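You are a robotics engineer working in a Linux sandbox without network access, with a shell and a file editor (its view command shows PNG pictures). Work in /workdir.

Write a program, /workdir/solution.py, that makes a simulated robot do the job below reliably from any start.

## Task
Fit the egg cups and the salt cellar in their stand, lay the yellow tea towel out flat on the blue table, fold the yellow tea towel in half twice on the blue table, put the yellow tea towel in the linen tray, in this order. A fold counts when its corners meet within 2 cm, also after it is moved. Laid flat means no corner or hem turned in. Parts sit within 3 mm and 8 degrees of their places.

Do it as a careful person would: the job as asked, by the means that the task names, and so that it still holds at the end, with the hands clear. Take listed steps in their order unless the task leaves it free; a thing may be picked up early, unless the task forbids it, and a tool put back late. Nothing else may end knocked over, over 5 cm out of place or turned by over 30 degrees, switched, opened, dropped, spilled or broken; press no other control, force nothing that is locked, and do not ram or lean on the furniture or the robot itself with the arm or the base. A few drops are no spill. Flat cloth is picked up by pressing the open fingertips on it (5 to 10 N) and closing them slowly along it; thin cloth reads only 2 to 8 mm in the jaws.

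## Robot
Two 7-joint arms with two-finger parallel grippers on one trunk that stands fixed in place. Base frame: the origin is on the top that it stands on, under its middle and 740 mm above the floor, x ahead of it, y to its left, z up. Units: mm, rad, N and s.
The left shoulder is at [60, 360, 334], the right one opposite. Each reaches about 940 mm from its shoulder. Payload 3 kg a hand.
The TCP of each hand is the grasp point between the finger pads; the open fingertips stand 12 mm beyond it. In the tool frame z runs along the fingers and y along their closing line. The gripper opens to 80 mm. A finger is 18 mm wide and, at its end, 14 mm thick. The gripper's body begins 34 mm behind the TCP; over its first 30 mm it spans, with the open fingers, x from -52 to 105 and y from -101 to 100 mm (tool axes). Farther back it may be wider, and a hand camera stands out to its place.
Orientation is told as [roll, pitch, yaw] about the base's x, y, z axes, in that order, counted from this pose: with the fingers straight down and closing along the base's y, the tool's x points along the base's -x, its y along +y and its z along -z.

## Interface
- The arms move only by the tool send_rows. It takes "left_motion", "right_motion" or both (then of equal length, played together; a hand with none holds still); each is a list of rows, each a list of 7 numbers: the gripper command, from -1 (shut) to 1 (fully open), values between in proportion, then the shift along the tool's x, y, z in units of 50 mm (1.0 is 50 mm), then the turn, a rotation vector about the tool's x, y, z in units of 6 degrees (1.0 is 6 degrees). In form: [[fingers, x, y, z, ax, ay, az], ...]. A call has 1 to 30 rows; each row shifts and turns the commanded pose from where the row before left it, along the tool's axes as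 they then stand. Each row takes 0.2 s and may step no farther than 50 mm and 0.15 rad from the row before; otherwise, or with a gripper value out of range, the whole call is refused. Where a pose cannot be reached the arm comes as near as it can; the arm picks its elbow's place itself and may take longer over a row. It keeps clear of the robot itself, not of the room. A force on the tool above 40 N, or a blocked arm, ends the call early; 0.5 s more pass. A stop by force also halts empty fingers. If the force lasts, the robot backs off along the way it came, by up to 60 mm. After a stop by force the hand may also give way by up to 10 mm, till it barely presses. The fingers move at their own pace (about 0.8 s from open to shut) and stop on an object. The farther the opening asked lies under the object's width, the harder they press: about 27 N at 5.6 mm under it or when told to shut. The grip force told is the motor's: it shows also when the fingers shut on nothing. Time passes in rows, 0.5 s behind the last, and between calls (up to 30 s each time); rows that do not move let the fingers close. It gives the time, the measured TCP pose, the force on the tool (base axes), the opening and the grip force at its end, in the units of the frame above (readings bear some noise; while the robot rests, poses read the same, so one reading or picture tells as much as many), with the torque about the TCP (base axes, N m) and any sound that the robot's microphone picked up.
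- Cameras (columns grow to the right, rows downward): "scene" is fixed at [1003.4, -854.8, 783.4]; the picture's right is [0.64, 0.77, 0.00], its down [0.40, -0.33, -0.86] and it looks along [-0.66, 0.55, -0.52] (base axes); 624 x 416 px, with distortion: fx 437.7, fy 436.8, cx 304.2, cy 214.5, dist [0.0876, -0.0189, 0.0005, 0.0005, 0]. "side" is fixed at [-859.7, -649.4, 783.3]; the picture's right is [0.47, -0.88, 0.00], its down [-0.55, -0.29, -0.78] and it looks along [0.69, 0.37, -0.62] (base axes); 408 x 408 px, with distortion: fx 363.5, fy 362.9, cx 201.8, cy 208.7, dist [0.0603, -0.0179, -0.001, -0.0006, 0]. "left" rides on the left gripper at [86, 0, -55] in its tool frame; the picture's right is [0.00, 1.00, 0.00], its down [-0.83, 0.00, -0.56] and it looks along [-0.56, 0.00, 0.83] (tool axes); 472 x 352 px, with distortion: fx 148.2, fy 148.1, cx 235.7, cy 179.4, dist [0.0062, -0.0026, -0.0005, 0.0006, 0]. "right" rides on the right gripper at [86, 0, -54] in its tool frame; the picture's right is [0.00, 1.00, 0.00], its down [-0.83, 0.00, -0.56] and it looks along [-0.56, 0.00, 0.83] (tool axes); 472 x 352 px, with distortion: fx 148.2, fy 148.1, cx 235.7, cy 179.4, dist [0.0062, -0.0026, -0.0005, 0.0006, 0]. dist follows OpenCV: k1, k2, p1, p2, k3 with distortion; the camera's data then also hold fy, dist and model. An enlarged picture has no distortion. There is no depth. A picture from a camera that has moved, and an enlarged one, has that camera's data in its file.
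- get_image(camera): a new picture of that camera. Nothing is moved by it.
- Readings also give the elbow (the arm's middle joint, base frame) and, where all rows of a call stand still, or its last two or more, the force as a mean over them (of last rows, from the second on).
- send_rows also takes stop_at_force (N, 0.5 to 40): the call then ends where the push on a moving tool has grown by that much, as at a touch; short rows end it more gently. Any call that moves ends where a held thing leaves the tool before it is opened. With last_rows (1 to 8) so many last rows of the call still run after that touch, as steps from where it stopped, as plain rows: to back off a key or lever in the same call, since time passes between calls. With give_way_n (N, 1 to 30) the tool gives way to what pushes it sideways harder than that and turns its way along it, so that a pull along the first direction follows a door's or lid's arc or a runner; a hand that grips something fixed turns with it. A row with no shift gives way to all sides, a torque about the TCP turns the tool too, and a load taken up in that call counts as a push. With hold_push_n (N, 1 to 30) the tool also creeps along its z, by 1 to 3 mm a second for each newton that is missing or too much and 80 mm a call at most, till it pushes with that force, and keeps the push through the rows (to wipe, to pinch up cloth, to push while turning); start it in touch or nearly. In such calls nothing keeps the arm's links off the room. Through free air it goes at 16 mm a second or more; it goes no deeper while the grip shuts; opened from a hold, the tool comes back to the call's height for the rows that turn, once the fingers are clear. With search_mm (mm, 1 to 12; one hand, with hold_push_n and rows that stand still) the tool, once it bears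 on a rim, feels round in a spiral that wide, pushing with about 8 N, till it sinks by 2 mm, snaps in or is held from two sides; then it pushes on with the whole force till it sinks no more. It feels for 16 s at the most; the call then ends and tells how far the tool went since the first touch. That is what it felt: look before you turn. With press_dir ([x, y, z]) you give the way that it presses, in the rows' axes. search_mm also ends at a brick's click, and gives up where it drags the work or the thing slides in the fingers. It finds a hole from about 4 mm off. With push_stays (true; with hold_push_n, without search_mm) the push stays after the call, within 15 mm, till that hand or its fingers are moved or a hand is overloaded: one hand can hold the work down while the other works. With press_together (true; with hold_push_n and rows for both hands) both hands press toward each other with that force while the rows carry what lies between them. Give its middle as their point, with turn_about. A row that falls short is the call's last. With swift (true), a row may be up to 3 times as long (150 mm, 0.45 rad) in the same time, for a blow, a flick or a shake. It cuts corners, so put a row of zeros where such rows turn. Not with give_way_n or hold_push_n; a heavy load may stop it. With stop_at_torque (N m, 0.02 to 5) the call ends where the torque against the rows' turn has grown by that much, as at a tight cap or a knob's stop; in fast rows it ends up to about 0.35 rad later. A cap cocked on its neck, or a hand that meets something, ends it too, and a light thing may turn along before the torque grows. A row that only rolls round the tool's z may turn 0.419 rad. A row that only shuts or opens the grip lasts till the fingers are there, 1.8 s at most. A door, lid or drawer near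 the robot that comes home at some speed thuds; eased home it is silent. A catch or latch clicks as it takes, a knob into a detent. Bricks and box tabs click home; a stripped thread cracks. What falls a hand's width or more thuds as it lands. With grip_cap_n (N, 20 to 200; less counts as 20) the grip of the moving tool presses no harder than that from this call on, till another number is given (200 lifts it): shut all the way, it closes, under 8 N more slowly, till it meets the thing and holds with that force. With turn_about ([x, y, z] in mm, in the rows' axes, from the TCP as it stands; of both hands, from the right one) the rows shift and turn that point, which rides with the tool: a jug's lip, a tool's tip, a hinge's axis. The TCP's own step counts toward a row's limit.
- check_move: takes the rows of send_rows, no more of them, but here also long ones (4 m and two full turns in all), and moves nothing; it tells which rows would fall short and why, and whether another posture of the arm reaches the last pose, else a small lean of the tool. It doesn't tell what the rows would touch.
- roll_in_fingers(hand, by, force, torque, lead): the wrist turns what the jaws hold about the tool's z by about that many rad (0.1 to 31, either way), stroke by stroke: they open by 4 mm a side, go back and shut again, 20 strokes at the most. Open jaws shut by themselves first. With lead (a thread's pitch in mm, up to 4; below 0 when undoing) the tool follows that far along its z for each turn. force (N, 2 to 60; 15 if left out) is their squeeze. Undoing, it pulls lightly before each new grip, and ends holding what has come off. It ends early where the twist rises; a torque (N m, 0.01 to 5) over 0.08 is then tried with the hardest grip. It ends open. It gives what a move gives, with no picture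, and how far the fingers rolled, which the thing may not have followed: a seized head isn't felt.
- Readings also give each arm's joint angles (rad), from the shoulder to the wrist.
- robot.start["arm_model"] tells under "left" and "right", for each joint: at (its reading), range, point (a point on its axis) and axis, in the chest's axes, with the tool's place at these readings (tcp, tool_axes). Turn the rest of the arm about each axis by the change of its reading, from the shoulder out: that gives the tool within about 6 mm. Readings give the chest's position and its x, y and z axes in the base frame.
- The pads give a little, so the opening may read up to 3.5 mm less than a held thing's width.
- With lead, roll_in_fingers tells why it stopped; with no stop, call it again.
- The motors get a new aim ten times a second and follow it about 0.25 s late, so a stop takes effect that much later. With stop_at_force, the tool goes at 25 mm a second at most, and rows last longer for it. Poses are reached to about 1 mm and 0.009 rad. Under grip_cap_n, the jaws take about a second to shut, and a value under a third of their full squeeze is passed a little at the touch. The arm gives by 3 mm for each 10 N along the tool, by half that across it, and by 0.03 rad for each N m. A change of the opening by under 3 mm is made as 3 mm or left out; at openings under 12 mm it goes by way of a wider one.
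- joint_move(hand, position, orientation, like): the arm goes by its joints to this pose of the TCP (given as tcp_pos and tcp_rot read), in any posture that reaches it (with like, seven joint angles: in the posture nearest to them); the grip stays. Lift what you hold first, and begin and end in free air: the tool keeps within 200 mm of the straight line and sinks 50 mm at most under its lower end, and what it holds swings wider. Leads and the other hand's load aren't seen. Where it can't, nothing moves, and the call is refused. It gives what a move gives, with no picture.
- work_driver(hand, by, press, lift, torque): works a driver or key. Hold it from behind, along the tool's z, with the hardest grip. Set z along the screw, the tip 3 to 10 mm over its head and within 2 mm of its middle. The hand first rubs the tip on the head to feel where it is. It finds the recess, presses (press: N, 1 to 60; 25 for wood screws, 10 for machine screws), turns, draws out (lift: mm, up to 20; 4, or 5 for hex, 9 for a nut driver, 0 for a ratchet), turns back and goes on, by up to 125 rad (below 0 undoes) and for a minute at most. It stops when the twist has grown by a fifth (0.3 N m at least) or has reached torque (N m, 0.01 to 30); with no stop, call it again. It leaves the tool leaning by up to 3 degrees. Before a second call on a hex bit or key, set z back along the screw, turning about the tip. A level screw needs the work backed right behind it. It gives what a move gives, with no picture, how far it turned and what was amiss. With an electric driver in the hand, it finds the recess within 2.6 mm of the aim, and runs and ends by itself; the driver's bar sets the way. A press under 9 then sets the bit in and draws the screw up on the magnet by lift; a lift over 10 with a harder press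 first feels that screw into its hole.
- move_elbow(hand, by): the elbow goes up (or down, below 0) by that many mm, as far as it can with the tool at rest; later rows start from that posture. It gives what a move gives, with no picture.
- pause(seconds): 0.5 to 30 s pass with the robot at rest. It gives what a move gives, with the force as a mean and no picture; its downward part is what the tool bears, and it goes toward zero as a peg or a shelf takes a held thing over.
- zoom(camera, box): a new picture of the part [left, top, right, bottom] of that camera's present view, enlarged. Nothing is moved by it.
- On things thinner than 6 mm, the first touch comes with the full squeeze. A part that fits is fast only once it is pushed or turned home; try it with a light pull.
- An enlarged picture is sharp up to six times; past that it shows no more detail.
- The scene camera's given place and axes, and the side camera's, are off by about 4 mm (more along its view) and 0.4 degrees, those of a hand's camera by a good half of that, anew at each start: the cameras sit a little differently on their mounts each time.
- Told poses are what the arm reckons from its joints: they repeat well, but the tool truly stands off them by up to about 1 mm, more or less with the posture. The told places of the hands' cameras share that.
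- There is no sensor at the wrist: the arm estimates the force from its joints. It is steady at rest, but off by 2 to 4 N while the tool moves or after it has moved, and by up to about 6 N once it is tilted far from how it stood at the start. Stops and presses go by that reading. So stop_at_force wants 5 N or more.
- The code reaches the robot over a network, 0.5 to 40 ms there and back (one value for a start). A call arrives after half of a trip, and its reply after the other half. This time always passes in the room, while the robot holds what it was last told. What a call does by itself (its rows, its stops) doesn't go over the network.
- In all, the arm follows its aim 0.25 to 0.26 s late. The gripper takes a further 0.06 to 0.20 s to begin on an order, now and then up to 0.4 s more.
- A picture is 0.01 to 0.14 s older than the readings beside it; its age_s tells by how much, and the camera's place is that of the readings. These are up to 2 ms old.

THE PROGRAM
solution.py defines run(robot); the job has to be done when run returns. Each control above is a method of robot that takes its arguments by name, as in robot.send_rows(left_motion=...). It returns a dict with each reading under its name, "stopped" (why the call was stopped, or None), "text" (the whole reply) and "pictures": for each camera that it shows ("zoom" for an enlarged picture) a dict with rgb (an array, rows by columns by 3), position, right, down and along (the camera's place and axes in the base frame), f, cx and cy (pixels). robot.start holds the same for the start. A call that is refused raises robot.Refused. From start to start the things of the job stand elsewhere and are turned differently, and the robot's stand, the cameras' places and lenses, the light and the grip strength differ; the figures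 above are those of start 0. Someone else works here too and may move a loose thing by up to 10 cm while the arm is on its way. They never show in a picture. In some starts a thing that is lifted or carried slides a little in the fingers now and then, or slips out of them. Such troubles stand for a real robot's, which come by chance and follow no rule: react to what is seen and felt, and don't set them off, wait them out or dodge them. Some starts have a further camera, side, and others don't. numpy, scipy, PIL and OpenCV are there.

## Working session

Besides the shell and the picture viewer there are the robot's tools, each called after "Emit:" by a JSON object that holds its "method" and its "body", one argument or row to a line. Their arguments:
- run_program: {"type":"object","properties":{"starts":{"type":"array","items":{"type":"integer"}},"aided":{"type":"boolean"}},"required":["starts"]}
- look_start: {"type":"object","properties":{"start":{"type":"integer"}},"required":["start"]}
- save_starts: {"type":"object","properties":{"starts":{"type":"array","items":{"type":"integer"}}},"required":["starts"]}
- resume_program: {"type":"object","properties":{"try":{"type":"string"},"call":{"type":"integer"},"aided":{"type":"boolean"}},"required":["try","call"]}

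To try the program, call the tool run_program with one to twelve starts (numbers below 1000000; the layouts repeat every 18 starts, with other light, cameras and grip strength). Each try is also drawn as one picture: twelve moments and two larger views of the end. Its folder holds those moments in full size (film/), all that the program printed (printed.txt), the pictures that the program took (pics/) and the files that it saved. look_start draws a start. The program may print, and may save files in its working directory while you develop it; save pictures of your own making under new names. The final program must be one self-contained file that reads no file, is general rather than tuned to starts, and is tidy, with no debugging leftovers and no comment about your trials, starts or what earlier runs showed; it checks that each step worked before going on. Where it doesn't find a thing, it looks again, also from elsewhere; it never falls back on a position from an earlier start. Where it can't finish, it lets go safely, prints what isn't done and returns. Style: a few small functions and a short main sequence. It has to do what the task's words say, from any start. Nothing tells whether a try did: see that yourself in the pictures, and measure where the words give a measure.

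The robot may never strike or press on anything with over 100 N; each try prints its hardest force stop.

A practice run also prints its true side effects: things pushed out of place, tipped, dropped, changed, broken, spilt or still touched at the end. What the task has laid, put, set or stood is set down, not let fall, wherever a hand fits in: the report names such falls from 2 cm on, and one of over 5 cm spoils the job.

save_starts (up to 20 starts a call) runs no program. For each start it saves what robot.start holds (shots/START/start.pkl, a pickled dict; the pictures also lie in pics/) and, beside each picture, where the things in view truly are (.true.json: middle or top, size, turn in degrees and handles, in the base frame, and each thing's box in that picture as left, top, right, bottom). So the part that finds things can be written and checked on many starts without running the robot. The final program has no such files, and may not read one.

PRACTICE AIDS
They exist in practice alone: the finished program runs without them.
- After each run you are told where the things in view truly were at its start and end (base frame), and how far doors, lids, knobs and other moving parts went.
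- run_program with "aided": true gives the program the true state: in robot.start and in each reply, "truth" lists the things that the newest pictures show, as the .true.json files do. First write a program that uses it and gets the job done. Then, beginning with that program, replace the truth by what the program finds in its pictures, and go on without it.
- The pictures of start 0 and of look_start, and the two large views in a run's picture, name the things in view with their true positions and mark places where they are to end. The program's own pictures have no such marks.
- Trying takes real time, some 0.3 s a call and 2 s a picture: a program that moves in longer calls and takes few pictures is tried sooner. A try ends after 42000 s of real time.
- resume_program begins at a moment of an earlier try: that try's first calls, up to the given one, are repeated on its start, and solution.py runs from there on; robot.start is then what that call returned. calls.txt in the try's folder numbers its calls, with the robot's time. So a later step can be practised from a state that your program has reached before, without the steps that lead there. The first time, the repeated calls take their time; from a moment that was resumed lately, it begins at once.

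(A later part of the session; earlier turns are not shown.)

```bash
cd /workdir/dev; cat parts/f1_tray.py parts/g_main.py; sed -n 1,280p parts/f2_towel.py
```

```text
# ---------------------------------------------------------------- moving the tray

TRAY_ASIDE = np.array([180.0, 518.0, 0.0])
TRAY_FLOOR = 5.0


def see_tray(rig, table):
    """Looks down on the tray, from further places if it is not where it was."""
    centre, angle = table.tray
    for spot in (centre, (150.0, 380.0), (150.0, 150.0)):
        if hover(rig, table, "left", np.maximum(spot, (120, 0)), 350, -np.pi / 2):
            view = look(rig, "left", square(table.at(spot), 260, 15))
            found = TRAY.fit([view], table.at(centre), angle + table.angle)
            if found[2] < 0.6:
                found = TRAY.find([view], lambda grid, _: length(table.of(grid) - centre) < 170)
            if found[2] > 0.4:
                table.tray = table.of(found[0]), wrap(found[1] - table.angle, angle, np.pi)
                return view
    raise Trouble("the tray is not to be seen")


def rim_poses(table, places):
    """The left hand's poses on the rim of a long side while the tray goes through places: x, y and turn."""
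    options = []
    for turn, pitch, along in itertools.product((0.0, np.pi), (0.0, 0.15, -0.2, -0.4), (0.0, 40.0, 80.0)):
        points = table.at([place[:2] + turned((along, -113.0), place[2]) for place in places])
        yaws = places[:, 2] + table.angle + turn
        middles = bearing("left", points) - 0.785
        yaws = yaws + 2 * np.pi * np.round((middles - yaws).mean() / (2 * np.pi))
        poses = np.array([pitched(point, 29.0, yaw, pitch) for point, yaw in zip(points, yaws)])
        crowding = 45 - gap(hand_balls(poses[:, :3], axes_of(poses)), np.vstack([MAST_BALLS, foot_balls("left")]))
        cost = strain("left", poses) + np.maximum(0, crowding) + 200 * np.maximum(0, abs(yaws - middles) - 2.4)
        options.append((cost.max() + 20 * abs(pitch) + along / 10, poses))
    return min(options, key=lambda option: option[0])[1]


def slide_tray(rig, table, *places):
    """Takes the tray by its rim and slides it through places, as often as it takes to get it to the last one."""
    hand = "left"
    rest(rig, table, "right")
    for _ in range(5):
        see_tray(rig, table)
        miss = np.r_[table.tray] - places[-1]
        if length(miss[:2]) < 15 and abs(miss[2]) < 0.08:
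            return
        places = places if length(miss[:2]) > 60 else places[-1:]
        corners = np.array([np.r_[table.tray], *places])
        way = np.vstack([np.linspace(a, b, 4, endpoint=False) for a, b in zip(corners, corners[1:])] + [corners[-1]])
        poses = rim_poses(table, way)
        joints, costs = present_space(rig, table, hand).best_postures(shifted(poses[0], dz=100)[None, None])
        if not np.isfinite(costs[0]) or not travel(rig, table, hand, joints[0]):
            break
        poses[:, 3] += wrap(poses[0, 3], rig.aim[hand][3]) - poses[0, 3]
        rig.opening[hand] = 32.0
        rig.go({hand: [shifted(poses[0], dz=23)]}, step=18.0)
        if not rig.move({hand: [poses[0]]}, stop_at_force=10.0):
            rig.grip([hand], 0.0)
            if rig.holds(hand):
                rig.move({hand: list(poses[1:])}, step=16.0)
                table.tray = (way[k := length(poses - rig.aim[hand]).argmin(), :2], way[k, 2])
            rig.aim[hand] = rig.measured(hand)
            rig.grip([hand], 20.0)
        rig.rise([hand], 130, step=26.0)
    raise Trouble("the tray cannot be brought to its place")


# ---------------------------------------------------------------- the job

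ROUNDS = 8


def find_towel(rig, table, attempt):
    """The towel on the blue table, fetched there if need be, and the way in which to look for a corner of it."""
    try:
        patch = survey(rig, table)
        if patch.area > 12000:
            return patch, heading(2.4 * attempt - 1.6)
    except Trouble:
        pass
    rest(rig, table, "left")
    fetch_towel(rig, table)
    return survey(rig, table), (1.0, 0.25)


def drop_towel(rig, table):
    """Puts down what the hands hold of the towel, in the middle of the table, and lifts them."""
    held = [h for h in HANDS if rig.holds(h)]
    for h in set(HANDS) - set(held):
        with contextlib.suppress(Trouble):
            rig.grip([h], 40.0)
            rig.rise([h], max(0.0, 160 - rig.aim[h][2]), 24.0)
            if held:
                rest(rig, table, h)
    if held:
        with contextlib.suppress(Trouble):
            lift(rig, table, held, 300)
            for x, z in ((200.0, 330), (90.0, 120)):
                pair = table.pair(np.array([x, MIDDLE]), min(hold(rig, table)[1], 300) if len(held) > 1 else 0, z)
                rig.go({h: [pair[h]] for h in held}, 36.0)
        with contextlib.suppress(Trouble):
            let_go(rig, table, held)
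        rig.grip(held, 40.0)


def put_towel_away(rig, table):
    """Lays the towel out, folds it twice and puts it in the tray; if anything goes wrong, it begins again."""
    for attempt in range(ROUNDS):
        try:
            if attempt:
                empty_tray(rig, table)
            slide_tray(rig, table, TRAY_ASIDE)
            patch = fold_once(rig, table, flatten(rig, table, *find_towel(rig, table, attempt)))
            load_tray(rig, table, fold_again(rig, table, patch))
            return check_tray(rig, table)
        except Trouble as trouble:
            print("Beginning again with the towel, because", trouble)
            drop_towel(rig, table)
    raise Trouble("the towel is not folded and in the tray")


def run(robot):
    rig = Rig(robot)
    table = find_table(rig)
    try:
        fill_stand(rig, table)
        see_tray(rig, table)
        home = np.r_[table.tray]
        try:
            put_towel_away(rig, table)
        finally:
            slide_tray(rig, table, (160.0, 280.0, home[2]), home)
        check_tray(rig, table)
    except Trouble as trouble:
        print("The job is not done:", trouble)
        drop_towel(rig, table)


# ---------------------------------------------------------------- seeing the towel

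TOWEL = np.array([350.0, 505.0])
FRONT, MIDDLE = TABLE_HALF[0], 100.0
# Whether the towel is taken by its far corners, and whether it is then laid inward; the two together turn it over.
RELAYS = 2 * [(True, False), (False, True)] + [(True, True)] + 2 * [(True, False), (False, True)]


class Patch:
    """The points of the table's frame that the towel covers. Corners go: near left, far left, far right, near right."""

    def __init__(self, grid, mask, colour):
        self.points = grid[mask]
        self.area = mask.sum() * (grid[1, 0, 0] - grid[0, 0, 0]) ** 2
        if self.area < 1500:
            raise Trouble("the towel is not to be seen")
        rim = mask & ~ndimage.binary_erosion(mask)
        kernel = disc(int(36 / (grid[1, 0, 0] - grid[0, 0, 0]))).astype(np.float32)
        cover = cv2.filter2D(mask.astype(np.float32), -1, kernel / kernel.sum(), borderType=cv2.BORDER_CONSTANT)
        self.edge, self.angles = grid[rim], 2 * np.pi * cover[rim]
        self.tips = np.array([self.farthest(way) for way in QUARTERS])
        self.turn = angle_of(across(self.tips[2:].sum(0) - self.tips[:2].sum(0)))
        self.corners = np.array([self.corner(tip, way) for tip, way in zip(self.tips, QUARTERS)])
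        self.near, self.far = self.corners[[0, 3]].mean(0), self.corners[[1, 2]].mean(0)
        slope = np.dot(np.dstack(np.gradient(ndimage.gaussian_filter(colour[..., 1], 1)))[mask], [1, 1j])
        self.weave = slope ** 4 / np.maximum(abs(slope), 1e-6) ** 2

    def farthest(self, way, sharpness=0.0, foot=None):
        """The end that lies farthest along a way, with a gain for being pointed; given an arm's foot, within its reach."""
        beyond = 0.0 if foot is None else np.maximum(0, abs(length(self.edge - foot) - 470) - 280)
        return self.edge[np.argmax(self.edge @ unit(way) - sharpness * self.angles - 3 * beyond)]

    def corner(self, tip, way):
        """Where the two edges beside a tip would meet."""
        local = turned(self.edge - tip, -self.turn) * way
        beside = (local > -20) & (abs(local[:, ::-1] + 55) < 30)
        return tip + turned(way * (local * beside).sum(0) / np.maximum(beside.sum(0), 1), self.turn)

    def inward(self, tip):
        return unit(self.points[length(self.points - tip) < 50].mean(0) - tip)

    def checks(self, point):
        """The way that the checks run round a point, as a complex number of four times that angle."""
        return np.exp(1j * np.angle(self.weave[length(self.points - point) < 42].sum()))

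    def misfit(self, size):
        """How far the corners lie from those of such a rectangle."""
        corners, ideal = self.corners - self.corners.mean(0), QUARTERS * size / 2
        turn = np.arctan2((across(ideal) * corners).sum(), (ideal * corners).sum())
        return length(turned(ideal, turn) - corners).max()

    def is_flat(self):
        whole = length(self.tips - self.corners).max() < 8 and self.area > 0.96 * TOWEL.prod()
        return whole and self.misfit(TOWEL) < 9 and self.tips[:, 0].max() < FRONT - 4


def towel_in(views, table):
    grid = lattice((-160, -330), (FRONT - 1, 560), 2.0)
    colour, seen = top_view(views, lifted(table.at(grid), 3.0))
    free = seen & (inside(grid, *table.tray, TRAY_HALF) < -5) & (inside(table.at(grid), *table.stand, STAND.half) < -8)
    yellow = (free & (colour[..., 1] > 0.6) & (colour[..., 2] > 0.25)).astype(np.uint8)
    cloth = (free & (colour[..., 1] > 0.25)).astype(np.uint8) & cv2.dilate(yellow, disc(14))
    return Patch(grid, main_part(cv2.morphologyEx(cloth, cv2.MORPH_OPEN, disc(1)), yellow), colour)


def towel_on_table(rig, table, hands=HANDS):
    """The towel, as those hands see it from where they are."""
    views = []
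    for h in hands:
        y = table.of(rig.aim[h])[1]
        field = [(x, y + SIDE[h] * dy) for x in (-110, 400) for dy in (-215 if len(hands) > 1 else -290, 150)]
        views.append(look(rig, h, lifted(table.at(field))))
        views[-1].position[:2] -= turned(rig.camera_error[h], rig.aim[h][3])
    return towel_in(views, table)


def check_cameras(rig, table):
    """Finds how far off the hands' cameras see the towel under them, from two looks with a quarter turn between."""
    first = dict(rig.aim)
    windows = {h: lifted(lattice(p[:2] - 60, p[:2] + 60, 1.0), 3.0) for h, p in first.items()}

    def checks():
        return {h: look(rig, h, w[::20, ::20].reshape(-1, 3)).sample(w)[0][..., 1].copy() for h, w in windows.items()}

    before = checks()
    rig.go({h: [table.pose(h, table.of(p), p[2], p[3] - table.angle + np.pi / 2)] for h, p in first.items()})
    for h, after in checks().items():
        match = cv2.matchTemplate(after, before[h][14:-14, 14:-14], cv2.TM_CCOEFF_NORMED)
        weights = np.maximum(0, match - match.max() + 0.02)
        shift = turned(np.array(ndimage.center_of_mass(weights)) - 14, -first[h][3])
        if match.max() > 0.7:
            rig.camera_error[h] = -(shift + across(shift)) / 2
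    rig.go({h: [p] for h, p in first.items()})


def survey(rig, table, hands=HANDS, middle=MIDDLE):
    """Looks down on the towel from over its two ends."""
    lift(rig, table, hands, 130)
    goals = {h: table.pose(h, (190, middle + 215 * SIDE[h]), 300, -SIDE[h] * np.pi / 2) for h in hands}
    for h in hands:
        if length(rig.aim[h][:2] - goals[h][:2]) > 450:
            hover(rig, table, h, table.of(goals[h]), 300, -SIDE[h] * np.pi / 2)
    rig.go({h: [goal] for h, goal in goals.items()})
    rig.raise_elbows(hands)
    for h in hands:
        straighten(rig, table, h)
    return towel_on_table(rig, table, hands)


def towel_in_heap(rig, table):
    """The towel as the right hand sees it beside the table."""
    grid = lattice((-400, -1300), (420, -450), 3.0)
    colour, seen = look(rig, "right").sample(lifted(table.at(grid), 6.0))
    colour = colour - np.median(colour[seen], axis=0) * [0, 1, 1]
    yellow = (seen & (colour[..., 1] > 0.05) & (colour[..., 2] > 0.2)).astype(np.uint8)
    yellow = cv2.morphologyEx(yellow, cv2.MORPH_OPEN, disc(1))
    return Patch(grid, main_part(cv2.morphologyEx(yellow, cv2.MORPH_CLOSE, disc(6)), yellow), colour)


# ---------------------------------------------------------------- handling the towel

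def pinch(rig, table, spots, opening, layers=1, roll=0.0, sweep=0.0, wary=False):
    """Presses the open fingertips on the cloth, closes them slowly and lifts it a little. Tells which hands missed.

    Each hand has a spot: its point, and the way along which it closes. With roll, the finger that this way
    points from is the lower one; with sweep, the other one does that much more of the closing. Fingers that have
    shut while rubbing on the table often hold feebly, and are shut anew just above it.
    """
    poses, above, drift = {}, {}, {}
    for h, (point, way) in spots.items():
        yaw = wrap(angle_of(way) + np.pi / 2, rig.aim[h][3] - table.angle, np.pi)
        poses[h], above[h] = table.pose(h, point, 15, yaw), [table.pose(h, point, 100, yaw)]
        poses[h][2] = tip_drop(poses[h]) + 3.0 + 1.2 * layers
        poses[h][4:] += roll * way @ table.axes
        drift[h] = lifted(sweep / 2 * way @ table.axes)
        rig.opening[h] = opening
    rig.go(above)
    rig.raise_elbows(poses)
    if wary:
        rig.move({h: [p] for h, p in poses.items()}, stop_at_force=10.0)
    else:
        rig.go({h: [shifted(p, dz=25)] for h, p in poses.items()}, step=20.0)
        rig.move({h: [p] for h, p in poses.items()}, step=6.0)
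    for depth in (2.3, 1.2, 0.6):
        rig.press(poses, depth)
        if not rig.jaws({h: [*np.linspace(rig.opening[h], min(rig.opening[h], 12), 7)[1:], 0, 0] for h in poses}, drift):
            break
    rig.opening.update(dict.fromkeys(poses, 0.0))
    rig.rise(poses, 3)
    for _ in range(2):
        slack = [h for h in poses if rig.width(h) > 1.2 and not rig.holds(h, 12.0)]
        if slack:
            rig.jaws({h: [rig.width(h) + 4.5] for h in slack})
            rig.grip(slack, 0.0)
    rig.rise(poses, 39)
    return [h for h in poses if not rig.holds(h, 2.8)]


def pinch_tip(rig, table, hand, patch, tip, depth, wish):
    """Takes a pointed end of the towel by one of its two hems, with the hand's heading as near to a wish as may be."""
    inward, angle = patch.inward(tip), patch.angles[length(patch.edge - tip).argmin()]
    point = np.minimum(tip + depth * inward, (FRONT - 12, table.tray[0][1] - TRAY_HALF[1] - 48))
    yaws = [angle_of(inward) + side * angle / 2 + back for side in (-1, 1) for back in (0, np.pi)]
    yaw = min(yaws, key=lambda y: strain(hand, table.pose(hand, point, 15, y)) + abs(wrap(y - wish)))
    way = across(heading(yaw)) * np.sign(across(heading(yaw)) @ inward)
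    rig.opening[hand] = 50.0
    rig.go({hand: [table.pose(hand, point, 130, yaw)]})
    return not pinch(rig, table, {hand: (point, way)}, 50.0, roll=0.025)


def take_tip(rig, table, hand, way, middle, patch=None, toward=None):
    """Takes the end of the towel that lies farthest along a way, a little deeper after each miss."""
    for depth in (24.0, 28.0, 33.0, 39.0):
        patch = patch or survey(rig, table, [hand], middle)
        tip = patch.farthest(way, 22.0, table.of(SHOULDER[hand]))
        if pinch_tip(rig, table, hand, patch, tip, depth, -SIDE[hand] * np.pi / 2 if toward is None else angle_of(toward - tip)):
            return
        let_go(rig, table, [hand])
        patch = None
    raise Trouble("a corner of the towel cannot be picked up")


def hold(rig, table):
    """The middle, the span and the turn of the line between the hands."""
    left, right = table.of(rig.aim["left"]), table.of(rig.aim["right"])
    return (left + right) / 2, length(left - right), wrap(angle_of(left - right) - np.pi / 2)


def check_hold(rig, hands=HANDS):
    if not all(rig.holds(h) for h in hands):
        raise Trouble("the towel slipped out of the fingers")


def stretch(rig, table, most):
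    """Draws the hands apart till the towel is taut. Tells their span."""
    centre, span, turn = hold(rig, table)
    z = rig.aim["left"][2]
    rig.move({h: [p] for h, p in table.pair(centre, span + 10, z, turn).items()}, step=3.0)
    rig.move({h: [p] for h, p in table.pair(centre, most, z, turn).items()}, step=10.0, stop_at_force=6.0)
    check_hold(rig)
    return hold(rig, table)[1]


def lay(rig, table, span, profile, y=MIDDLE, step=32.0):
    """Takes the hands, side by side, through a list of x and z."""
    follow(rig, [table.pair(np.array([x, y]), span, z) for x, z in profile], step)
    check_hold(rig)


def let_go(rig, table, hands=HANDS, opening=40.0, away=(0.0, 0.0)):
    """Lowers the hands that hold the towel, opens them, draws them away and lifts them."""
    held = [h for h in hands if rig.holds(h) and rig.aim[h][2] > 46]
    if held:
        rig.go({h: [np.r_[p[:3], rig.aim[h][3], p[4:]]] for h in held
                for p in [table.pose(h, table.of(rig.aim[h]), 45, rig.aim[h][3] - table.angle)]}, step=30.0)
    rig.grip(hands, opening)
    if any(away):
        rig.shift(hands, *np.array(away) @ table.axes, 15, step=24.0)
    lift(rig, table, hands, 130)


# ---------------------------------------------------------------- laying the towel out

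def fetch_towel(rig, table):
    """Takes the towel from its heap, by the end that is nearest to the blue table, and draws it onto that."""
    hand = "right"
    foot = table.of(SHOULDER[hand])
    for attempt in range(6):
        spot = np.array([20.0 - 60 * (attempt % 3), -830.0])
        if not hover(rig, table, hand, spot, 330, angle_of(spot - foot)):
            continue
        heap = towel_in_heap(rig, table)
        from_middle = heap.edge - heap.points.mean(0)
        awkward = np.maximum(0, abs(length(heap.edge - foot) - 450) - 220)
        tip = heap.edge[np.argmax(length(from_middle) + 0.6 * from_middle @ unit((1.0, 1.0)) - 3 * awkward)]
        inward = heap.inward(tip)
        point = tip + (24 + 8 * attempt) * inward
        radial = angle_of(point - foot)
        yaw = radial + np.clip(wrap(angle_of(inward) - radial, 0, np.pi), -0.6, 0.6)
        rig.go({hand: [table.pose(hand, point, 170, yaw)]})
        if not pinch(rig, table, {hand: (point, across(heading(yaw)))}, 56.0, layers=2, wary=True) and carry_over(rig, table):
            return let_go(rig, table, [hand], 80.0, (-45.0, 0.0))
        rig.grip([hand], 56.0)
        lift(rig, table, [hand], 200)
    raise Trouble("the towel cannot be picked up")


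def carry_over(rig, table):
    """Lifts the towel clear of everything, and draws it over the front edge. Tells whether it came off its heap."""
    hand = "right"
    out, radius = heading(bearing(hand, rig.aim[hand])), length(rig.aim[hand][:2] - SHOULDER[hand][:2])
    lift(rig, table, [hand], 200)
    rig.go({hand: [pose(SHOULDER[hand][:2] + out * r, z, rig.aim[hand][3], out * lean)
                   for r, z, lean in ((max(340, radius - 60), 480, 0.1), (400, 740, 0.5))]})
    if not rig.holds(hand):
        return False
    rig.raise_elbows([hand])
    swing(rig, hand, table.pose(hand, (FRONT + 45, -70), 700, 1.2, True), 440, 750)
    rig.go({hand: [table.pose(hand, xy, z, 1.2, z > 100) for xy, z in
                   (((FRONT + 55, 120), 450), ((FRONT + 50, 150), 330), ((60, 50), 300), ((25, 40), 130))]}, step=42.0)
    check_hold(rig, [hand])
    return True


def lay_flaps(rig, table, span):
    """Lays the towel down as it hangs between two ends, drawing it in over the front edge to spread its flaps."""
    lay(rig, table, span - 12, [(FRONT + 45, 370), (FRONT + 45, 175), (FRONT - 15, 150), (120, 75), (65, 60)], MIDDLE - 10)
    rig.raise_elbows()


def hold_corners(rig, table, patch, way):
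    """Gets opposite corners into the hands and tells their span: the hanging towel's lowest point is a corner."""
    for attempt in range(5):
        rig.go({"right": [table.pose("right", (230, -260), 330, np.pi / 2, True)]})
        take_tip(rig, table, "left", way, 0.0, patch)
        lift(rig, table, ["left"], 150)
        rig.go({"left": [table.pose("left", xy, z, -1.0, True) for xy, z in (((200, 60), 480), ((230, -40), 670))]})
        rig.raise_elbows(["left"])
```

```bash
cd /workdir/dev; sed -n 281,560p parts/f2_towel.py
```

```text
        rig.go({"left": [table.pose("left", xy, z, -1.0, True) for xy, z in (((235, -50), 610), ((130, 350), 340))]}, 40.0)
        check_hold(rig, ["left"])
        take_tip(rig, table, "right", (0.25, -1.0), 235.0)
        lift(rig, table, ["right"], 120)
        follow(rig, [table.pair(np.array([190.0, MIDDLE]), 380, 370)])
        rig.raise_elbows()
        span = stretch(rig, table, 580)
        if span > 550:
            return span
        lay_flaps(rig, table, span)
        let_go(rig, table)
        patch, way = survey(rig, table), (1.0, 0.3 - 0.6 * (attempt % 2))
    raise Trouble("two corners of the towel cannot be got")


def hold_long_edge(rig, table, span):
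    """Lays the towel down as it hangs from its diagonal, and takes the upper of its two flaps by the long edge."""
    lay_flaps(rig, table, span)
    patch = towel_in(fixed_views(rig, square(table.at((220, MIDDLE)), 230, 0)), table)
    ways = {h: (0.9, 0.45 * SIDE[h]) for h in HANDS}
    tips = {h: patch.farthest(ways[h], 22.0) for h in HANDS}
    overlap = patch.checks((tips["left"] + tips["right"]) / 2 - [130, 0])
    hand = min(HANDS, key=lambda h: abs(patch.checks(tips[h] - [48, -14 * SIDE[h]]) - overlap))
    let_go(rig, table, [hand])
    take_tip(rig, table, hand, ways[hand], MIDDLE, toward=table.of(rig.aim[OTHER[hand]]))
    check_hold(rig)


def lay_out(rig, table, inward):
    """Lets the towel hang from the long edge between the hands, and lays it down by drawing it along."""
    lift(rig, table, HANDS, 90)
    follow(rig, [table.pair(np.array([200.0, MIDDLE]), min(hold(rig, table)[1], 430), 390)])
    rig.raise_elbows()
    span = stretch(rig, table, 496) - 14
    if span < 405:
        raise Trouble("the hands do not hold the long edge of the towel")
    if inward:
        lay(rig, table, span, [(FRONT + 50, 390), (FRONT + 50, 190), (FRONT - 15, 165), (85, 60), (40, 30), (25, 22)])
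    else:
        lay(rig, table, span, [(0, 390), (-20, 355), (30, 318), (292, 50), (320, 22)])
    smooth_out(rig, table, np.array([-1.0 if inward else 1.0, 0.0]))


def smooth_out(rig, table, way):
    """Lets go of the corners and rubs their hems outward."""
    way = way @ table.axes
    rig.move({h: [np.r_[rig.aim[h][:2], tip_drop(rig.aim[h]) + 4, rig.aim[h][3:]]] for h in HANDS}, step=3.0)
    rig.grip(HANDS, 30.0)
    rig.press(HANDS, 1.8)
    rig.move({h: [shifted(p, *way * by) for by in (-14, 18)] for h, p in rig.aim.items()}, step=7.0)
    rig.rise(HANDS, 30)


def pinch_corners(rig, table, patch, far):
    """Takes the two near or the two far corners. A hand that misses looks again and tries a little farther in."""
    ends = dict(zip(HANDS, (1, 2) if far else (0, 3)))
    along = unit(patch.tips[ends["right"]] - patch.tips[ends["left"]])
    inward, hands = across(along) * (-1 if far else 1), HANDS
    for deeper in (0, 5, 12):
        spots = {h: (patch.tips[ends[h]] + SIDE[h] * along * (14 + deeper) + inward * (21 + deeper), inward) for h in hands}
        rig.go({h: [table.pose(h, spots[h][0], 130, angle_of(along * SIDE[h]))] for h in hands})
        hands = pinch(rig, table, spots, 50.0 + deeper, roll=0.025)
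        if not hands:
            return True
        let_go(rig, table, hands)
        patch = survey(rig, table, hands)
    let_go(rig, table)
    return False


def press_corners(rig, table, patch):
    """Strokes down the corners that curl up, from within. Tells whether there were any."""
    curled = length(patch.tips - patch.corners) > 5
    for ends in ((1, 2), (0, 3)):
        paths = {h: [table.pose(h, patch.corners[k] + turned(unit(QUARTERS[k]), patch.turn) * out, 15, -SIDE[h] * np.pi / 2)
                     for out in (-52, -18, -6)] for h, k in zip(HANDS, ends) if curled[k]}
        for h, path in paths.items():
            rig.opening[h] = 0.0
            for p, z in zip(path, (11, 9, 3.5)):
                p[2] = tip_drop(p) + z
        if paths:
            rig.go({h: [table.pose(h, table.of(path[0]), 100, -SIDE[h] * np.pi / 2)] for h, path in paths.items()})
            rig.go({h: path[:1] for h, path in paths.items()}, step=22.0)
            rig.move({h: path[1:] for h, path in paths.items()}, step=7.0)
            rig.press(paths, 1.2)
            rig.rise(paths, 35)
            rig.opening.update(dict.fromkeys(paths, 40.0))
            lift(rig, table, paths, 130)
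    return curled.any()


def flatten(rig, table, patch, way):
    """Lays the towel out flat, however it lies on the table. The edge that trails comes out best, so they take turns."""
    if patch.area < 0.85 * TOWEL.prod() or patch.misfit(TOWEL) > 45:
        hold_long_edge(rig, table, hold_corners(rig, table, patch, way))
        lay_out(rig, table, True)
    patch = survey(rig, table)
    if patch.area > 0.8 * TOWEL.prod():
        check_cameras(rig, table)
        patch = towel_on_table(rig, table)
    for far, inward in RELAYS:
        if patch.is_flat() or patch.area < 0.8 * TOWEL.prod():
            break
        if pinch_corners(rig, table, patch, far):
            lay_out(rig, table, inward)
        patch = survey(rig, table)
        if not patch.is_flat() and patch.misfit(TOWEL) < 14 and press_corners(rig, table, patch):
            patch = survey(rig, table)
    if not patch.is_flat():
        raise Trouble("the towel does not lie flat")
    return patch


# ---------------------------------------------------------------- folding the towel and putting it away

FOLD_MIDDLE = 28.0
CLOSING = [70, 60, 50, 40, 30, 20, 12, 0, 0]


def pinch_middle(rig, table, patch):
    """Takes the flat towel by the line that halves it, with the left hand near and the right one far."""
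    ends, way, hands = {"left": patch.near, "right": patch.far}, unit(patch.far - patch.near), HANDS
    follow(rig, [table.pair((patch.near + patch.far) / 2, TOWEL[0] - 28, 200, turn) for turn in (0.4, 0.8, 1.2, 1.57)])
    for inset in (14, 18, 22):
        hands = pinch(rig, table, {h: (ends[h] + SIDE[h] * inset * way, across(way)) for h in hands}, 58.0)
        if not hands:
            return
        let_go(rig, table, hands, 58.0)
    raise Trouble("the towel cannot be picked up by its middle")


def lay_hanging(rig, table, drop, end):
    """Lifts the towel, which hangs that far, out beyond the front edge and draws it in over that, to that point."""
    centre, span, turn = hold(rig, table)
    follow(rig, [table.pair(centre, span + 2, z, turn) for z in (drop / 2, drop + 45)])
    rig.raise_elbows()
    (x, y), out = end, np.array([FRONT + 55, end[1]])
    follow(rig, [table.pair(centre + (out - centre) * k * k, span + 2, drop + 45, turn * (1 - k))
                 for k in np.linspace(0, 1, 7)[1:]], 40.0)
    rig.raise_elbows()
    check_hold(rig)
    lay(rig, table, span + 2, [(out[0], drop * 0.53), (FRONT - 10, drop * 0.43), (x + 70, 55), (x + 20, 30), (x, 22)], y, 28.0)
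    rig.grip(HANDS, 22.0)
    rig.shift(HANDS, *np.array([-36.0, 0.0]) @ table.axes, 14, step=10.0)


def fold_once(rig, table, patch):
    """Folds the flat towel. The fold ends as its near edge, and its open edge stands a little over the table's."""
    pinch_middle(rig, table, patch)
    lay_hanging(rig, table, TOWEL[1] / 2, (FRONT - 205, FOLD_MIDDLE))
    patch = survey(rig, table, middle=FOLD_MIDDLE + 10)
    if patch.misfit(np.array([222.0, TOWEL[0]])) > 10:
        raise Trouble("the first fold is not true")
    return patch


def edge_pose(table, x, y, z, opening):
    """A pose of the right hand from beyond the front edge, with the tip of its lower finger at that point."""
    xy = table.at((FRONT + x, y))
    p = pose(xy, z, wrist_yaw("right", xy, np.pi / 2 + table.angle), -0.8 * table.axes[0])
    return shifted(p, *axes_of(p) @ [0.0, opening / 2, -12.0])


def grip_edge(rig, table, y):
    """Takes both layers of the edge that stands over, by their faces."""
    hand = "right"
    joints, costs = present_space(rig, table, hand).best_postures(edge_pose(table, 30, y, 90, 80)[None, None])
    if not np.isfinite(costs[0]) or not travel(rig, table, hand, joints[0]):
        raise Trouble("the right arm cannot get to the table's edge")
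    rig.opening[hand] = 80.0
    rig.go({hand: [edge_pose(table, 62, y, 15, 80)]})
    rig.go({hand: [edge_pose(table, x, y, -38, 80) for x in (50, 10)]}, step=15.0)
    rig.go({hand: [edge_pose(table, 10, y, 5, 80)]}, step=6.0)
    rig.jaws({hand: CLOSING}, {hand: axes_of(rig.aim[hand])[:, 1] / 2})
    check_hold(rig, [hand])


def fold_again(rig, table, patch):
    """Folds the doubled towel. A pinch would miss its lower layer, so a ridge is first raised in both from the edge."""
    way, y = unit(patch.far - patch.near), patch.far[1]
    near = patch.near + 13 * way
    rig.go({"right": [table.pose("right", (260, y - 260), 300, np.pi / 2)], "left": [table.pose("left", near, 200, 0.0)]})
    rig.go({"left": [table.pose("left", near, 100, 0.0)]})
    grip_edge(rig, table, y)
    if all(pinch(rig, table, {"left": (near + deeper * way, across(way))}, 58.0, layers=2) for deeper in (0, 4, 8)):
        raise Trouble("the fold cannot be picked up")
    held = rig.aim["left"]
    rig.go({"right": [edge_pose(table, x, y, 37, 0) for x in (2, -25)],
            "left": [pitched(held[:2] + x * table.axes[0], held[2] - 3, held[3], 0.08) for x in (-7, -35)]}, step=12.0)
    rig.grip(["right"], 24.0)
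    rig.shift(["right"], *50 * table.axes[0], 8, step=15.0)
    near = table.of(rig.aim["left"])
    way = unit((FRONT - 25, y) - near)
    ridge = table.pair(near + 111 * way, 222, 26, angle_of(way) + np.pi / 2)["right"]
    rig.opening["right"] = 80.0
    rig.go({"right": [edge_pose(table, 30, y, 90, 0), shifted(ridge, *20 * table.axes[0], 54)]})
    rig.go({"right": [ridge]}, step=20.0)
    rig.jaws({"right": CLOSING})
    rig.shift(["right"], dz=25)
    check_hold(rig)
    if rig.width("right") < 3.5:
        raise Trouble("only one layer of the towel is in the fingers")
    lay_hanging(rig, table, TOWEL[0] / 2, (FRONT - 165, MIDDLE))
    patch = survey(rig, table)
    if patch.misfit(TOWEL / 2) > 10:
        raise Trouble("the second fold is not true")
    return patch


def pinch_fold(rig, table, patch):
    """Takes the folded towel by the ends of its fold, which is its near edge; the upper finger keeps the top layer taut."""
    along = unit(patch.corners[3] - patch.corners[0])
    inward = across(along)
    spots = {}
    for h, corner, inset in zip(HANDS, patch.corners[[0, 3]], (26, -14)):
        point = corner + along * inset
        beside = patch.edge[abs((patch.edge - point) @ along) < 10]
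        spots[h] = (point + inward * (((beside - point) @ inward).min() + 13), inward)
    rig.go({h: [table.pose(h, spots[h][0], 130, angle_of(along * SIDE[h]))] for h in HANDS})
    return not pinch(rig, table, spots, 42.0, layers=4, roll=0.09, sweep=-1.5)


def load_tray(rig, table, patch):
    """Brings the tray up behind the folded towel and draws that in over the rim."""
    along = unit(patch.corners[0] - patch.corners[3])
    beside = np.r_[patch.near + across(along) * (TRAY_HALF[1] + 38), angle_of(along)]
    slide_tray(rig, table, (165.0, 455.0, 0.4), (110.0, 445.0, np.pi / 2), (70.0, 410.0, np.pi / 2), beside)
    for _ in range(3):
        patch = survey(rig, table)
        if patch.misfit(TOWEL / 2) > 12:
            raise Trouble("the towel is no longer folded true")
        if pinch_fold(rig, table, patch):
            break
        let_go(rig, table, opening=24.0)
    check_hold(rig)
    centre, angle = table.tray
    span = hold(rig, table)[1] + 2
    follow(rig, [table.pair(centre + turned((-6.0, inward), angle), span, z, angle - np.pi / 2)
                 for inward, z in ((-140, 85), (-80, 95), (20, 70), (60, 45), (78, 28))], 20.0)
    check_hold(rig)
    rig.grip(HANDS, 22.0)
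    rig.rise(HANDS, 100)


def towel_in_tray(rig, table):
    """The points in and round the tray where the towel's yellow shows."""
    rest(rig, table, "right")
    view = see_tray(rig, table)
    grid = table.tray[0] + turned(lattice(-TRAY_HALF - 60, TRAY_HALF + 60, 2.0), table.tray[1])
    colour, seen = top_view([view], lifted(table.at(grid), 14.0))
    yellow = cv2.morphologyEx((seen & (colour[..., 1] > 0.6) & (colour[..., 2] > 0.5)).astype(np.uint8), cv2.MORPH_OPEN, disc(2))
    return grid[yellow > 0]


def check_tray(rig, table):
    depths = inside(towel_in_tray(rig, table), *table.tray, TRAY_HALF)
    if (depths > 0).sum() < 1500 or (depths < 4).sum() > 60:
        raise Trouble("the towel does not lie within the tray")


def empty_tray(rig, table):
    """Draws the towel out of the tray, if it is there, and leaves it on the table."""
    for _ in range(3):
        points = towel_in_tray(rig, table)
        points = points[inside(points, *table.tray, TRAY_HALF) > 35]
        if len(points) < 100:
            return
        point = nearest(points, points.mean(0))
        rig.go({"left": [table.pose("left", point, 170, -np.pi / 2)]})
        if not pinch(rig, table, {"left": (point, np.array([1.0, 0.0]))}, 50.0, layers=6, wary=True):
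            rig.go({"left": [table.pose("left", xy, z, -np.pi / 2, True) for xy, z in ((point, 480), ((290, -60), 480), ((290, -60), 130))]})
        let_go(rig, table, ["left"])
```

```bash
cd /workdir/dev; cat parts/e2_parts.py parts/e3_fit.py
```

```text
# ---------------------------------------------------------------- seeing the cups and the salt cellar

def probe(view, grid, floor, offsets):
    """The colours at points set off from a grid: away from the camera, to its left and up. Also, where all are seen."""
    away = unit(grid - view.position[:2])[..., None, :]
    offsets = np.asarray(offsets, float)
    points = grid[..., None, :] + away * offsets[:, :1] + across(away) * offsets[:, 1:2]
    colour, seen = view.sample(lifted(points, floor + offsets[:, 2]))
    return colour, seen.all(-1)


def rings(radii, z, angles):
    return np.vstack([lifted(radius * heading(angles), z) for radius in radii])


def cup_score(view, grid, floor):
    """How much each point looks like the place of an egg cup: a white rim that is darker within."""
    colour, seen = probe(view, grid, floor, rings((17.5, 21.5, 26), 52, np.arange(12) * np.pi / 6))
    inner, rim, outer = np.split(colour, 3, axis=-2)
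    paler = np.tanh(np.minimum(rim[..., 0] - inner[..., 0], length((rim - outer)[..., :2])) / 0.2)
    return (paler.mean(-1) - paler.std(-1) / 2) * seen * (abs(rim[..., 1:].mean(-2)).max(-1) < 0.4)


def salt_score(view, grid, floor):
    """How much each point looks like the place of the salt cellar: a barrel, bluer than the table, under a metal cap."""
    barrel = [(-14, 0, 33), (-13, 0, 43), (-12, 0, 51), (-10, 7, 48), (-10, -7, 48), (-11, 8, 38), (-11, -8, 38)]
    beside = [(0, v, z) for v in (-19, 19) for z in (22, 32, 42)]
    foot_and_cap = [(-19, 0, 0), (-16, 9, 0), (-16, -9, 0), (-11, 0, 62), (-9, 6, 61), (-9, -6, 61)]
    colour, seen = probe(view, grid, floor, barrel + beside + foot_and_cap)
    around = colour[..., 7:, 1].reshape(*seen.shape, 4, 3).mean(-1).min(-1, keepdims=True)
    around = np.minimum(around, np.percentile(view.colour[..., 1], 20) + 0.1 + 0.3 * (floor > 0))
    return np.tanh((around - colour[..., :7, 1]).mean(-1) / 0.3) * seen


class Kind:
    """A kind of part: how it is told and how surely, where it is gripped, and the radii of its foot and its hole."""

    def __init__(self, name, score, doubt, height, grip, opening, foot, hole):
        self.name, self.score, self.doubt, self.height, self.grip = name, score, doubt, height, grip
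        self.opening, self.foot, self.hole = opening, foot, hole

    def find(self, view, grid, floor):
        """The points of a grid where such a part stands, each with its score; the plainest first."""
        scores = self.score(view, grid, floor)
        found = []
        while scores.max() > 0.45:
            near = length(grid - grid.reshape(-1, 2)[scores.argmax()])
            weights = np.maximum(0, scores - 0.85 * scores.max()) * (near < 15)
            found.append((scores.max(), (grid * weights[..., None]).sum((0, 1)) / weights.sum()))
            scores[near < 46] = 0
        return found

    def balls(self, xy, floor):
        radius = 24.0 if self is CUP else 16.0
        return np.array([(*xy, floor + z, radius) for z in (radius, self.height + 3 - radius)])


CUP = Kind("an egg cup", cup_score, doubt=4.5, height=52.0, grip=45.0, opening=66.0, foot=16.0, hole=17.5)
SALT = Kind("the salt cellar", salt_score, doubt=7.0, height=70.0, grip=62.0, opening=52.0, foot=12.5, hole=14.0)
STAND_TOP, HOLE_FLOOR = 16.0, 8.0


def round_edge(view, guess, reach, z, radius, spread, weights=None):
    """The middle of a round edge, told from its side toward the camera: by any change, or by these weights of colour."""
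    grid = lattice(guess - reach, guess + reach, reach / 24)
    colour, _ = probe(view, grid, z, rings((radius - 0.5, radius + 0.5), 0, np.pi + np.linspace(-spread, spread, 25)))
    change = np.subtract(*np.split(colour, 2, axis=-2))
    scores = np.tanh((length(change[..., :2]) if weights is None else change @ weights) / 0.15).mean(-1)
    return grid.reshape(-1, 2)[ndimage.gaussian_filter(scores, 1).argmax()]


def square(xy, reach, z):
    return lifted(xy + QUARTERS * reach, z)


def holes_of(stand, kind):
    centre, angle = stand
    return centre + turned(QUARTERS * 40 if kind is CUP else np.zeros((1, 2)), angle)


class Part:
    def __init__(self, kind, xy, floor=0.0):
        self.kind, self.xy, self.floor = kind, xy, floor


class Setting:
    """The stand, the parts that sit in it and those that do not, as far as the views show them."""

    def __init__(self, table, views, salt_seated):
        grid = table.at(lattice((-260, -615), (370, 200), 2.0))
        off_tray = lambda points: inside(table.of(points), *table.tray, TRAY_HALF) < -20
        *self.stand, plain = STAND.find(views, lambda g, _: (inside(table.of(g), 0, 0, TABLE_HALF) > 40) & off_tray(g))
        floor = np.where(inside(grid, *self.stand, STAND.half) > 0, HOLE_FLOOR, 0.0)[..., None]
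        parts = [Part(SALT, self.stand[0], HOLE_FLOOR)] if salt_seated else []
        for kind, count in ((CUP, 4), (SALT, 1 - salt_seated)):
            count += len(parts)
            sightings = [(score - length(xy - view.position[:2]) / 3000, xy)
                         for view in views for score, xy in kind.find(view, grid, floor)]
            for _, xy in sorted(sightings, key=lambda sighting: -sighting[0]):
                if len(parts) < count and off_tray(xy) and all(length(xy - p.xy) > 35 for p in parts):
                    seated = length(holes_of(self.stand, kind) - xy).min() < kind.doubt + 4
                    parts.append(Part(kind, xy, HOLE_FLOOR if seated else STAND_TOP * (inside(xy, *self.stand, STAND.half) > 0)))
        self.seated = [p for p in parts if p.floor == HOLE_FLOOR]
        self.loose = [p for p in parts if p.floor != HOLE_FLOOR]
        self.whole = plain > 0.3 and len(parts) == 5

    def things(self, but=None):
        return [p.kind.balls(p.xy, p.floor) for p in self.loose + self.seated if p is not but]

    def free_holes(self, kind):
        return [hole for hole in holes_of(self.stand, kind) if all(length(hole - p.xy) > 25 for p in self.seated)]


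def survey_parts(rig, table, first, salt_seated=False):
    """Looks at the parts from more and more sides, till all are found. Only a close look tells if the salt sits well."""
    rest(rig, table, "left")
    foot = table.of(SHOULDER["right"])
    way = angle_of(np.array([100.0, -200.0]) - foot)
    field = lifted(table.at([(x, y) for x in (-150, 380) for y in (-600, 0)]))
    views = []
    for turn in np.roll((0.0, -0.9, 1.2, 0.5, -0.45), first):
        if hover(rig, table, "right", foot + 310 * heading(way + turn), 380, way + turn + np.pi):
            views.append(look(rig, "right", field))
            setting = Setting(table, views, salt_seated)
            if setting.whole:
                return setting
    if not views:
        raise Trouble("the right arm cannot get over the parts")
    return Setting(table, views + fixed_views(rig, field), salt_seated)


# ---------------------------------------------------------------- fitting the parts in their stand

PITCHES = np.array([0.0, 0.2, -0.2, 0.4, -0.4, 0.6, -0.6, 0.8, -0.8, -1.0])
FITTING_PITCHES = 4
NEAREST_HOLE = 160.0
SURVEYS = 10


class Reach:
    """A way for a hand to come down on a point: its pose there, its posture above, and what that costs."""

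    def __init__(self, hand, low, joints, cost):
        self.hand, self.low, self.joints, self.cost = hand, low, joints, cost

    def approach(self, rig, table):
        rest(rig, table, OTHER[self.hand])
        if not travel(rig, table, self.hand, self.joints):
            return False
        self.low[3] = wrap(self.low[3], rig.aim[self.hand][3])
        return rig.can({self.hand: [self.low]})


def backed(low):
    """A pose above another, from which the fingers point at it."""
    return shifted(low, dz=80.0) - np.concatenate([85 * axes_of(low)[..., :2, 2], 0 * low[..., 2:]], -1)


def reaches(rig, table, hand, xy, z, things, slant=False, pitches=PITCHES):
    """For each pitch of the hand, the best way to come down on a point: straight down or, slanting, along the fingers."""
    low = np.array([pitched(xy, z, yaw, pitch) for pitch in pitches for yaw in YAWS])
    ways = np.stack([backed(low), low] if slant else [shifted(low, dz=80.0), low, backed(low)], 1)
    joints, costs = Space(table, hand, rest_posture(table, OTHER[hand]), things).best_postures(ways)
    costs = costs + np.nan_to_num(abs(joints[:, 6] - joints_of(rig, hand)[6])) + 15 * np.repeat(abs(pitches), len(YAWS))
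    best = costs.reshape(len(pitches), -1).argmin(1) + np.arange(len(pitches)) * len(YAWS)
    return [Reach(hand, low[k], joints[k], costs[k]) for k in best]


def free_spot(table, setting, part):
    """A bare place on the table that both hands reach with ease."""
    grid = lattice((100, -200), (320, 200), 10.0).reshape(-1, 2)
    others = [p.xy for p in setting.loose + setting.seated if p is not part] + [*holes_of(setting.stand, CUP)]
    room = np.minimum(length(grid[:, None] - table.of(others)).min(1), 30 - inside(grid, *table.tray, TRAY_HALF))
    return table.at(grid[np.argmin(length(grid - [200, -50]) + 5 * np.maximum(0, 130 - room))])


def choose_reaches(rig, table, setting, part, hole):
    """Ways to take a part and bring it to a hole or, if that is too awkward, to a free spot. The best come first."""
    kind, things, spot = part.kind, setting.things(part), free_spot(table, setting, part)
    options = []
    for hand in HANDS:
        idle = 8 * (length(joints_of(rig, hand) - rest_posture(table, hand)) < 0.2)
        takes = reaches(rig, table, hand, part.xy, part.floor + kind.grip, things, slant=True)
        if hole is not None:
            puts = reaches(rig, table, hand, hole, HOLE_FLOOR + kind.grip, things, pitches=PITCHES[:FITTING_PITCHES])
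            options += [(take.cost + put.cost + idle, take, put, True) for take, put in zip(takes, puts)]
        if length(spot - part.xy) > 40:
            puts = reaches(rig, table, hand, spot, kind.grip, things)
            options += [(take.cost + put.cost + idle + 40, take, put, False) for take, put in zip(takes, puts)]
    return [option[1:] for option in sorted(options, key=lambda option: option[0]) if option[0] < 160]


def look_closely(rig, hand, part, reach):
    """Where a part stands, if it is still within that reach of where it was seen."""
    view = look(rig, hand, square(part.xy, reach + 45, 30))
    found = part.kind.find(view, lattice(part.xy - reach, part.xy + reach, 0.6), part.floor)
    if not found:
        raise Trouble(f"{part.kind.name} is no longer where it was")
    return found[0][1]


def take_part(rig, part, reach):
    hand, low, high = reach.hand, reach.low, rig.aim[reach.hand]
    low[:2] = part.xy = look_closely(rig, hand, part, 28.0)
    rig.opening[hand] = part.kind.opening
    rig.go({hand: [shifted(low, *(-45 * axes_of(low)[:, 2]))]}, step=16.0)
    if rig.move({hand: [low]}, stop_at_force=10.0):
        raise Trouble(f"the fingers met something on their way to {part.kind.name}")
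    rig.grip([hand], 0.0)
    rig.go({hand: [shifted(low, dz=14), high]}, step=24.0)
    check_part(rig, hand)


def check_part(rig, hand):
    if rig.width(hand) < 15 or not rig.holds(hand):
        raise Trouble("the part is not in the fingers")


def release_part(rig, hand, kind):
    """Opens the fingers and takes them up along their own line."""
    low = rig.aim[hand] = rig.measured(hand)
    rig.grip([hand], min(rig.width(hand) + 12, kind.opening))
    rig.go({hand: [shifted(low, dz=24), backed(low)]}, step=24.0)


def set_down(rig, hand, kind, low):
    """Lowers a part till it stands on whatever is under it."""
    rig.move({hand: [shifted(low, dz=14)]}, step=24.0, stop_at_force=12.0)
    rig.move({hand: [shifted(low, dz=-1)]}, step=3.0, stop_at_force=6.0)
    release_part(rig, hand, kind)


def refit_stand(rig, hand, setting):
    view = look(rig, hand, square(setting.stand[0], 90, STAND_TOP))
    centre, angle, plain = STAND.fit([view], *setting.stand)
    if plain < 0.25 or length(centre - setting.stand[0]) > 18:
        raise Trouble("the stand is no longer where it was")
    setting.stand = centre, angle
    return view


def nearest(points, xy):
    return points[np.argmin(length(points - xy))]


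def seat_part(rig, setting, kind, reach):
    """Brings the foot of the part over its hole, by seeing the two together, and lowers it in."""
    hand, low, hang = reach.hand, reach.low, kind.grip
    view = refit_stand(rig, hand, setting)
    hole = round_edge(view, nearest(holes_of(setting.stand, kind), low[:2]), 6.0, STAND_TOP, kind.hole, 2.2, [-1.0, 0.0, 0.0])
    tcp = rig.measured(hand)
    offset = round_edge(look(rig, hand, square(tcp[:2], 30, tcp[2] - hang)), tcp[:2], 8.0, tcp[2] - hang, kind.foot, 1.3) - tcp[:2]
    for attempt in range(4):
        rig.go({hand: [np.r_[hole - offset, STAND_TOP + hang + 10, low[3:]]]}, step=20.0)
        check_part(rig, hand)
        hole = round_edge(look(rig, hand, square(hole, 30, STAND_TOP)), hole, 3.0, STAND_TOP, kind.hole, 1.2, [-1.0, 0.0, 0.0])
        aim = np.r_[hole - offset + 1.2 * (attempt > 0) * heading(low[3] + 2.1 * attempt), STAND_TOP + hang + 3, low[3:]]
        rig.go({hand: [aim]}, step=4.0)
        rig.aim[hand] = rig.measured(hand)
        rig.move({hand: [aim, shifted(aim, dz=HOLE_FLOOR - STAND_TOP - 3.5)]}, step=2.0, stop_at_force=6.0)
        sunk = rig.measured(hand)[2] - hang < HOLE_FLOOR + 3
        if sunk:
            break
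    release_part(rig, hand, kind)
    refit_stand(rig, hand, setting)
    part = Part(kind, nearest(holes_of(setting.stand, kind), hole), HOLE_FLOOR)
    seen = part.xy if sunk else look_closely(rig, hand, part, 14.0)
    if length(seen - part.xy) < kind.doubt:
        setting.seated.append(part)
    else:
        setting.loose.insert(0, Part(kind, seen, STAND_TOP - 3))


def move_part(rig, table, setting, part, hole):
    """Takes a part to a hole or, with none or if it cannot go there directly, to a free spot."""
    for take, put, direct in choose_reaches(rig, table, setting, part, hole)[:8]:
        space = Space(table, take.hand, rest_posture(table, OTHER[take.hand]))
        if space.way(take.joints, put.joints) and take.approach(rig, table):
            break
    else:
        raise Trouble(f"no arm can get at {part.kind.name}")
    hand, kind = take.hand, part.kind
    take_part(rig, part, take)
    try:
        if not put.approach(rig, table):
            raise Trouble(f"the arm cannot bring {kind.name} to its place")
        check_part(rig, hand)
        if direct:
            setting.loose.remove(part)
            return seat_part(rig, setting, kind, put)
    except Trouble:
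        if rig.holds(hand) and take.approach(rig, table):
            set_down(rig, hand, kind, take.low)
        raise
    set_down(rig, hand, kind, put.low)
    part.xy, part.floor = put.low[:2], 0.0


def ease_stand(rig, table, setting):
    """Draws the stand a little away from an arm's foot, if its holes are too near that for any hand."""
    centre, angle = setting.stand
    foot = nearest(np.array([SHOULDER[h][:2] for h in HANDS]), centre)
    way = unit(centre - foot)
    shift = min(NEAREST_HOLE - length(holes_of(setting.stand, CUP) - foot).min(), 42 - table.eased)
    if shift < 8 or setting.seated:
        return
    for part in setting.loose:
        if inside(part.xy, centre + shift * way, angle, STAND.half) > -(35 if part.kind is CUP else 75):
            move_part(rig, table, setting, part, None)
    point = centre + 42 * heading(wrap(angle, angle_of(way), np.pi / 2))
    options = [r for h in HANDS for r in reaches(rig, table, h, point, STAND_TOP + 13, setting.things(), pitches=PITCHES[:1])]
    reach = next((r for r in sorted(options, key=lambda r: r.cost) if r.cost < 160 and r.approach(rig, table)), None)
    if reach:
        hand = reach.hand
        refit_stand(rig, hand, setting)
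        rig.opening[hand] = 0.0
        rig.go({hand: [shifted(reach.low, dz=3)]}, step=16.0)
        rig.press([hand], 3.0)
        rig.move({hand: [shifted(rig.aim[hand], *shift * way)]}, step=4.0)
        drawn = (rig.measured(hand) - reach.low)[:2]
        rig.rise([hand], 110, step=24.0)
        rig.grip([hand], CUP.opening)
        setting.stand, table.eased = (centre + drawn, angle), table.eased + length(drawn)
        refit_stand(rig, hand, setting)


def fill_stand(rig, table):
    """Fits all the parts, the cups first and beginning with the holes nearest to the right arm's foot."""
    setting = survey_parts(rig, table, 0)
    for attempt in range(1, SURVEYS):
        try:
            ease_stand(rig, table, setting)
            for _ in range(10):
                if not setting.loose:
                    break
                part = min(setting.loose, key=lambda p: (-p.floor, p.kind is SALT, length(p.xy - setting.stand[0])))
                hole = nearest(np.array(setting.free_holes(part.kind)), part.xy if part.floor else SHOULDER["right"][:2])
                move_part(rig, table, setting, part, hole)
        except Trouble as trouble:
            print("Looking again, because", trouble)
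            for hand in HANDS:
                if rig.aim[hand][2] < 120:
                    release_part(rig, hand, CUP)
        setting = survey_parts(rig, table, attempt // 2, any(p.kind is SALT for p in setting.seated))
        if len(setting.seated) == 5:
            table.stand, table.obstacles = setting.stand, np.vstack([table.obstacles, *setting.things()])
            return
    raise Trouble("not all the parts sit in their stand")
```

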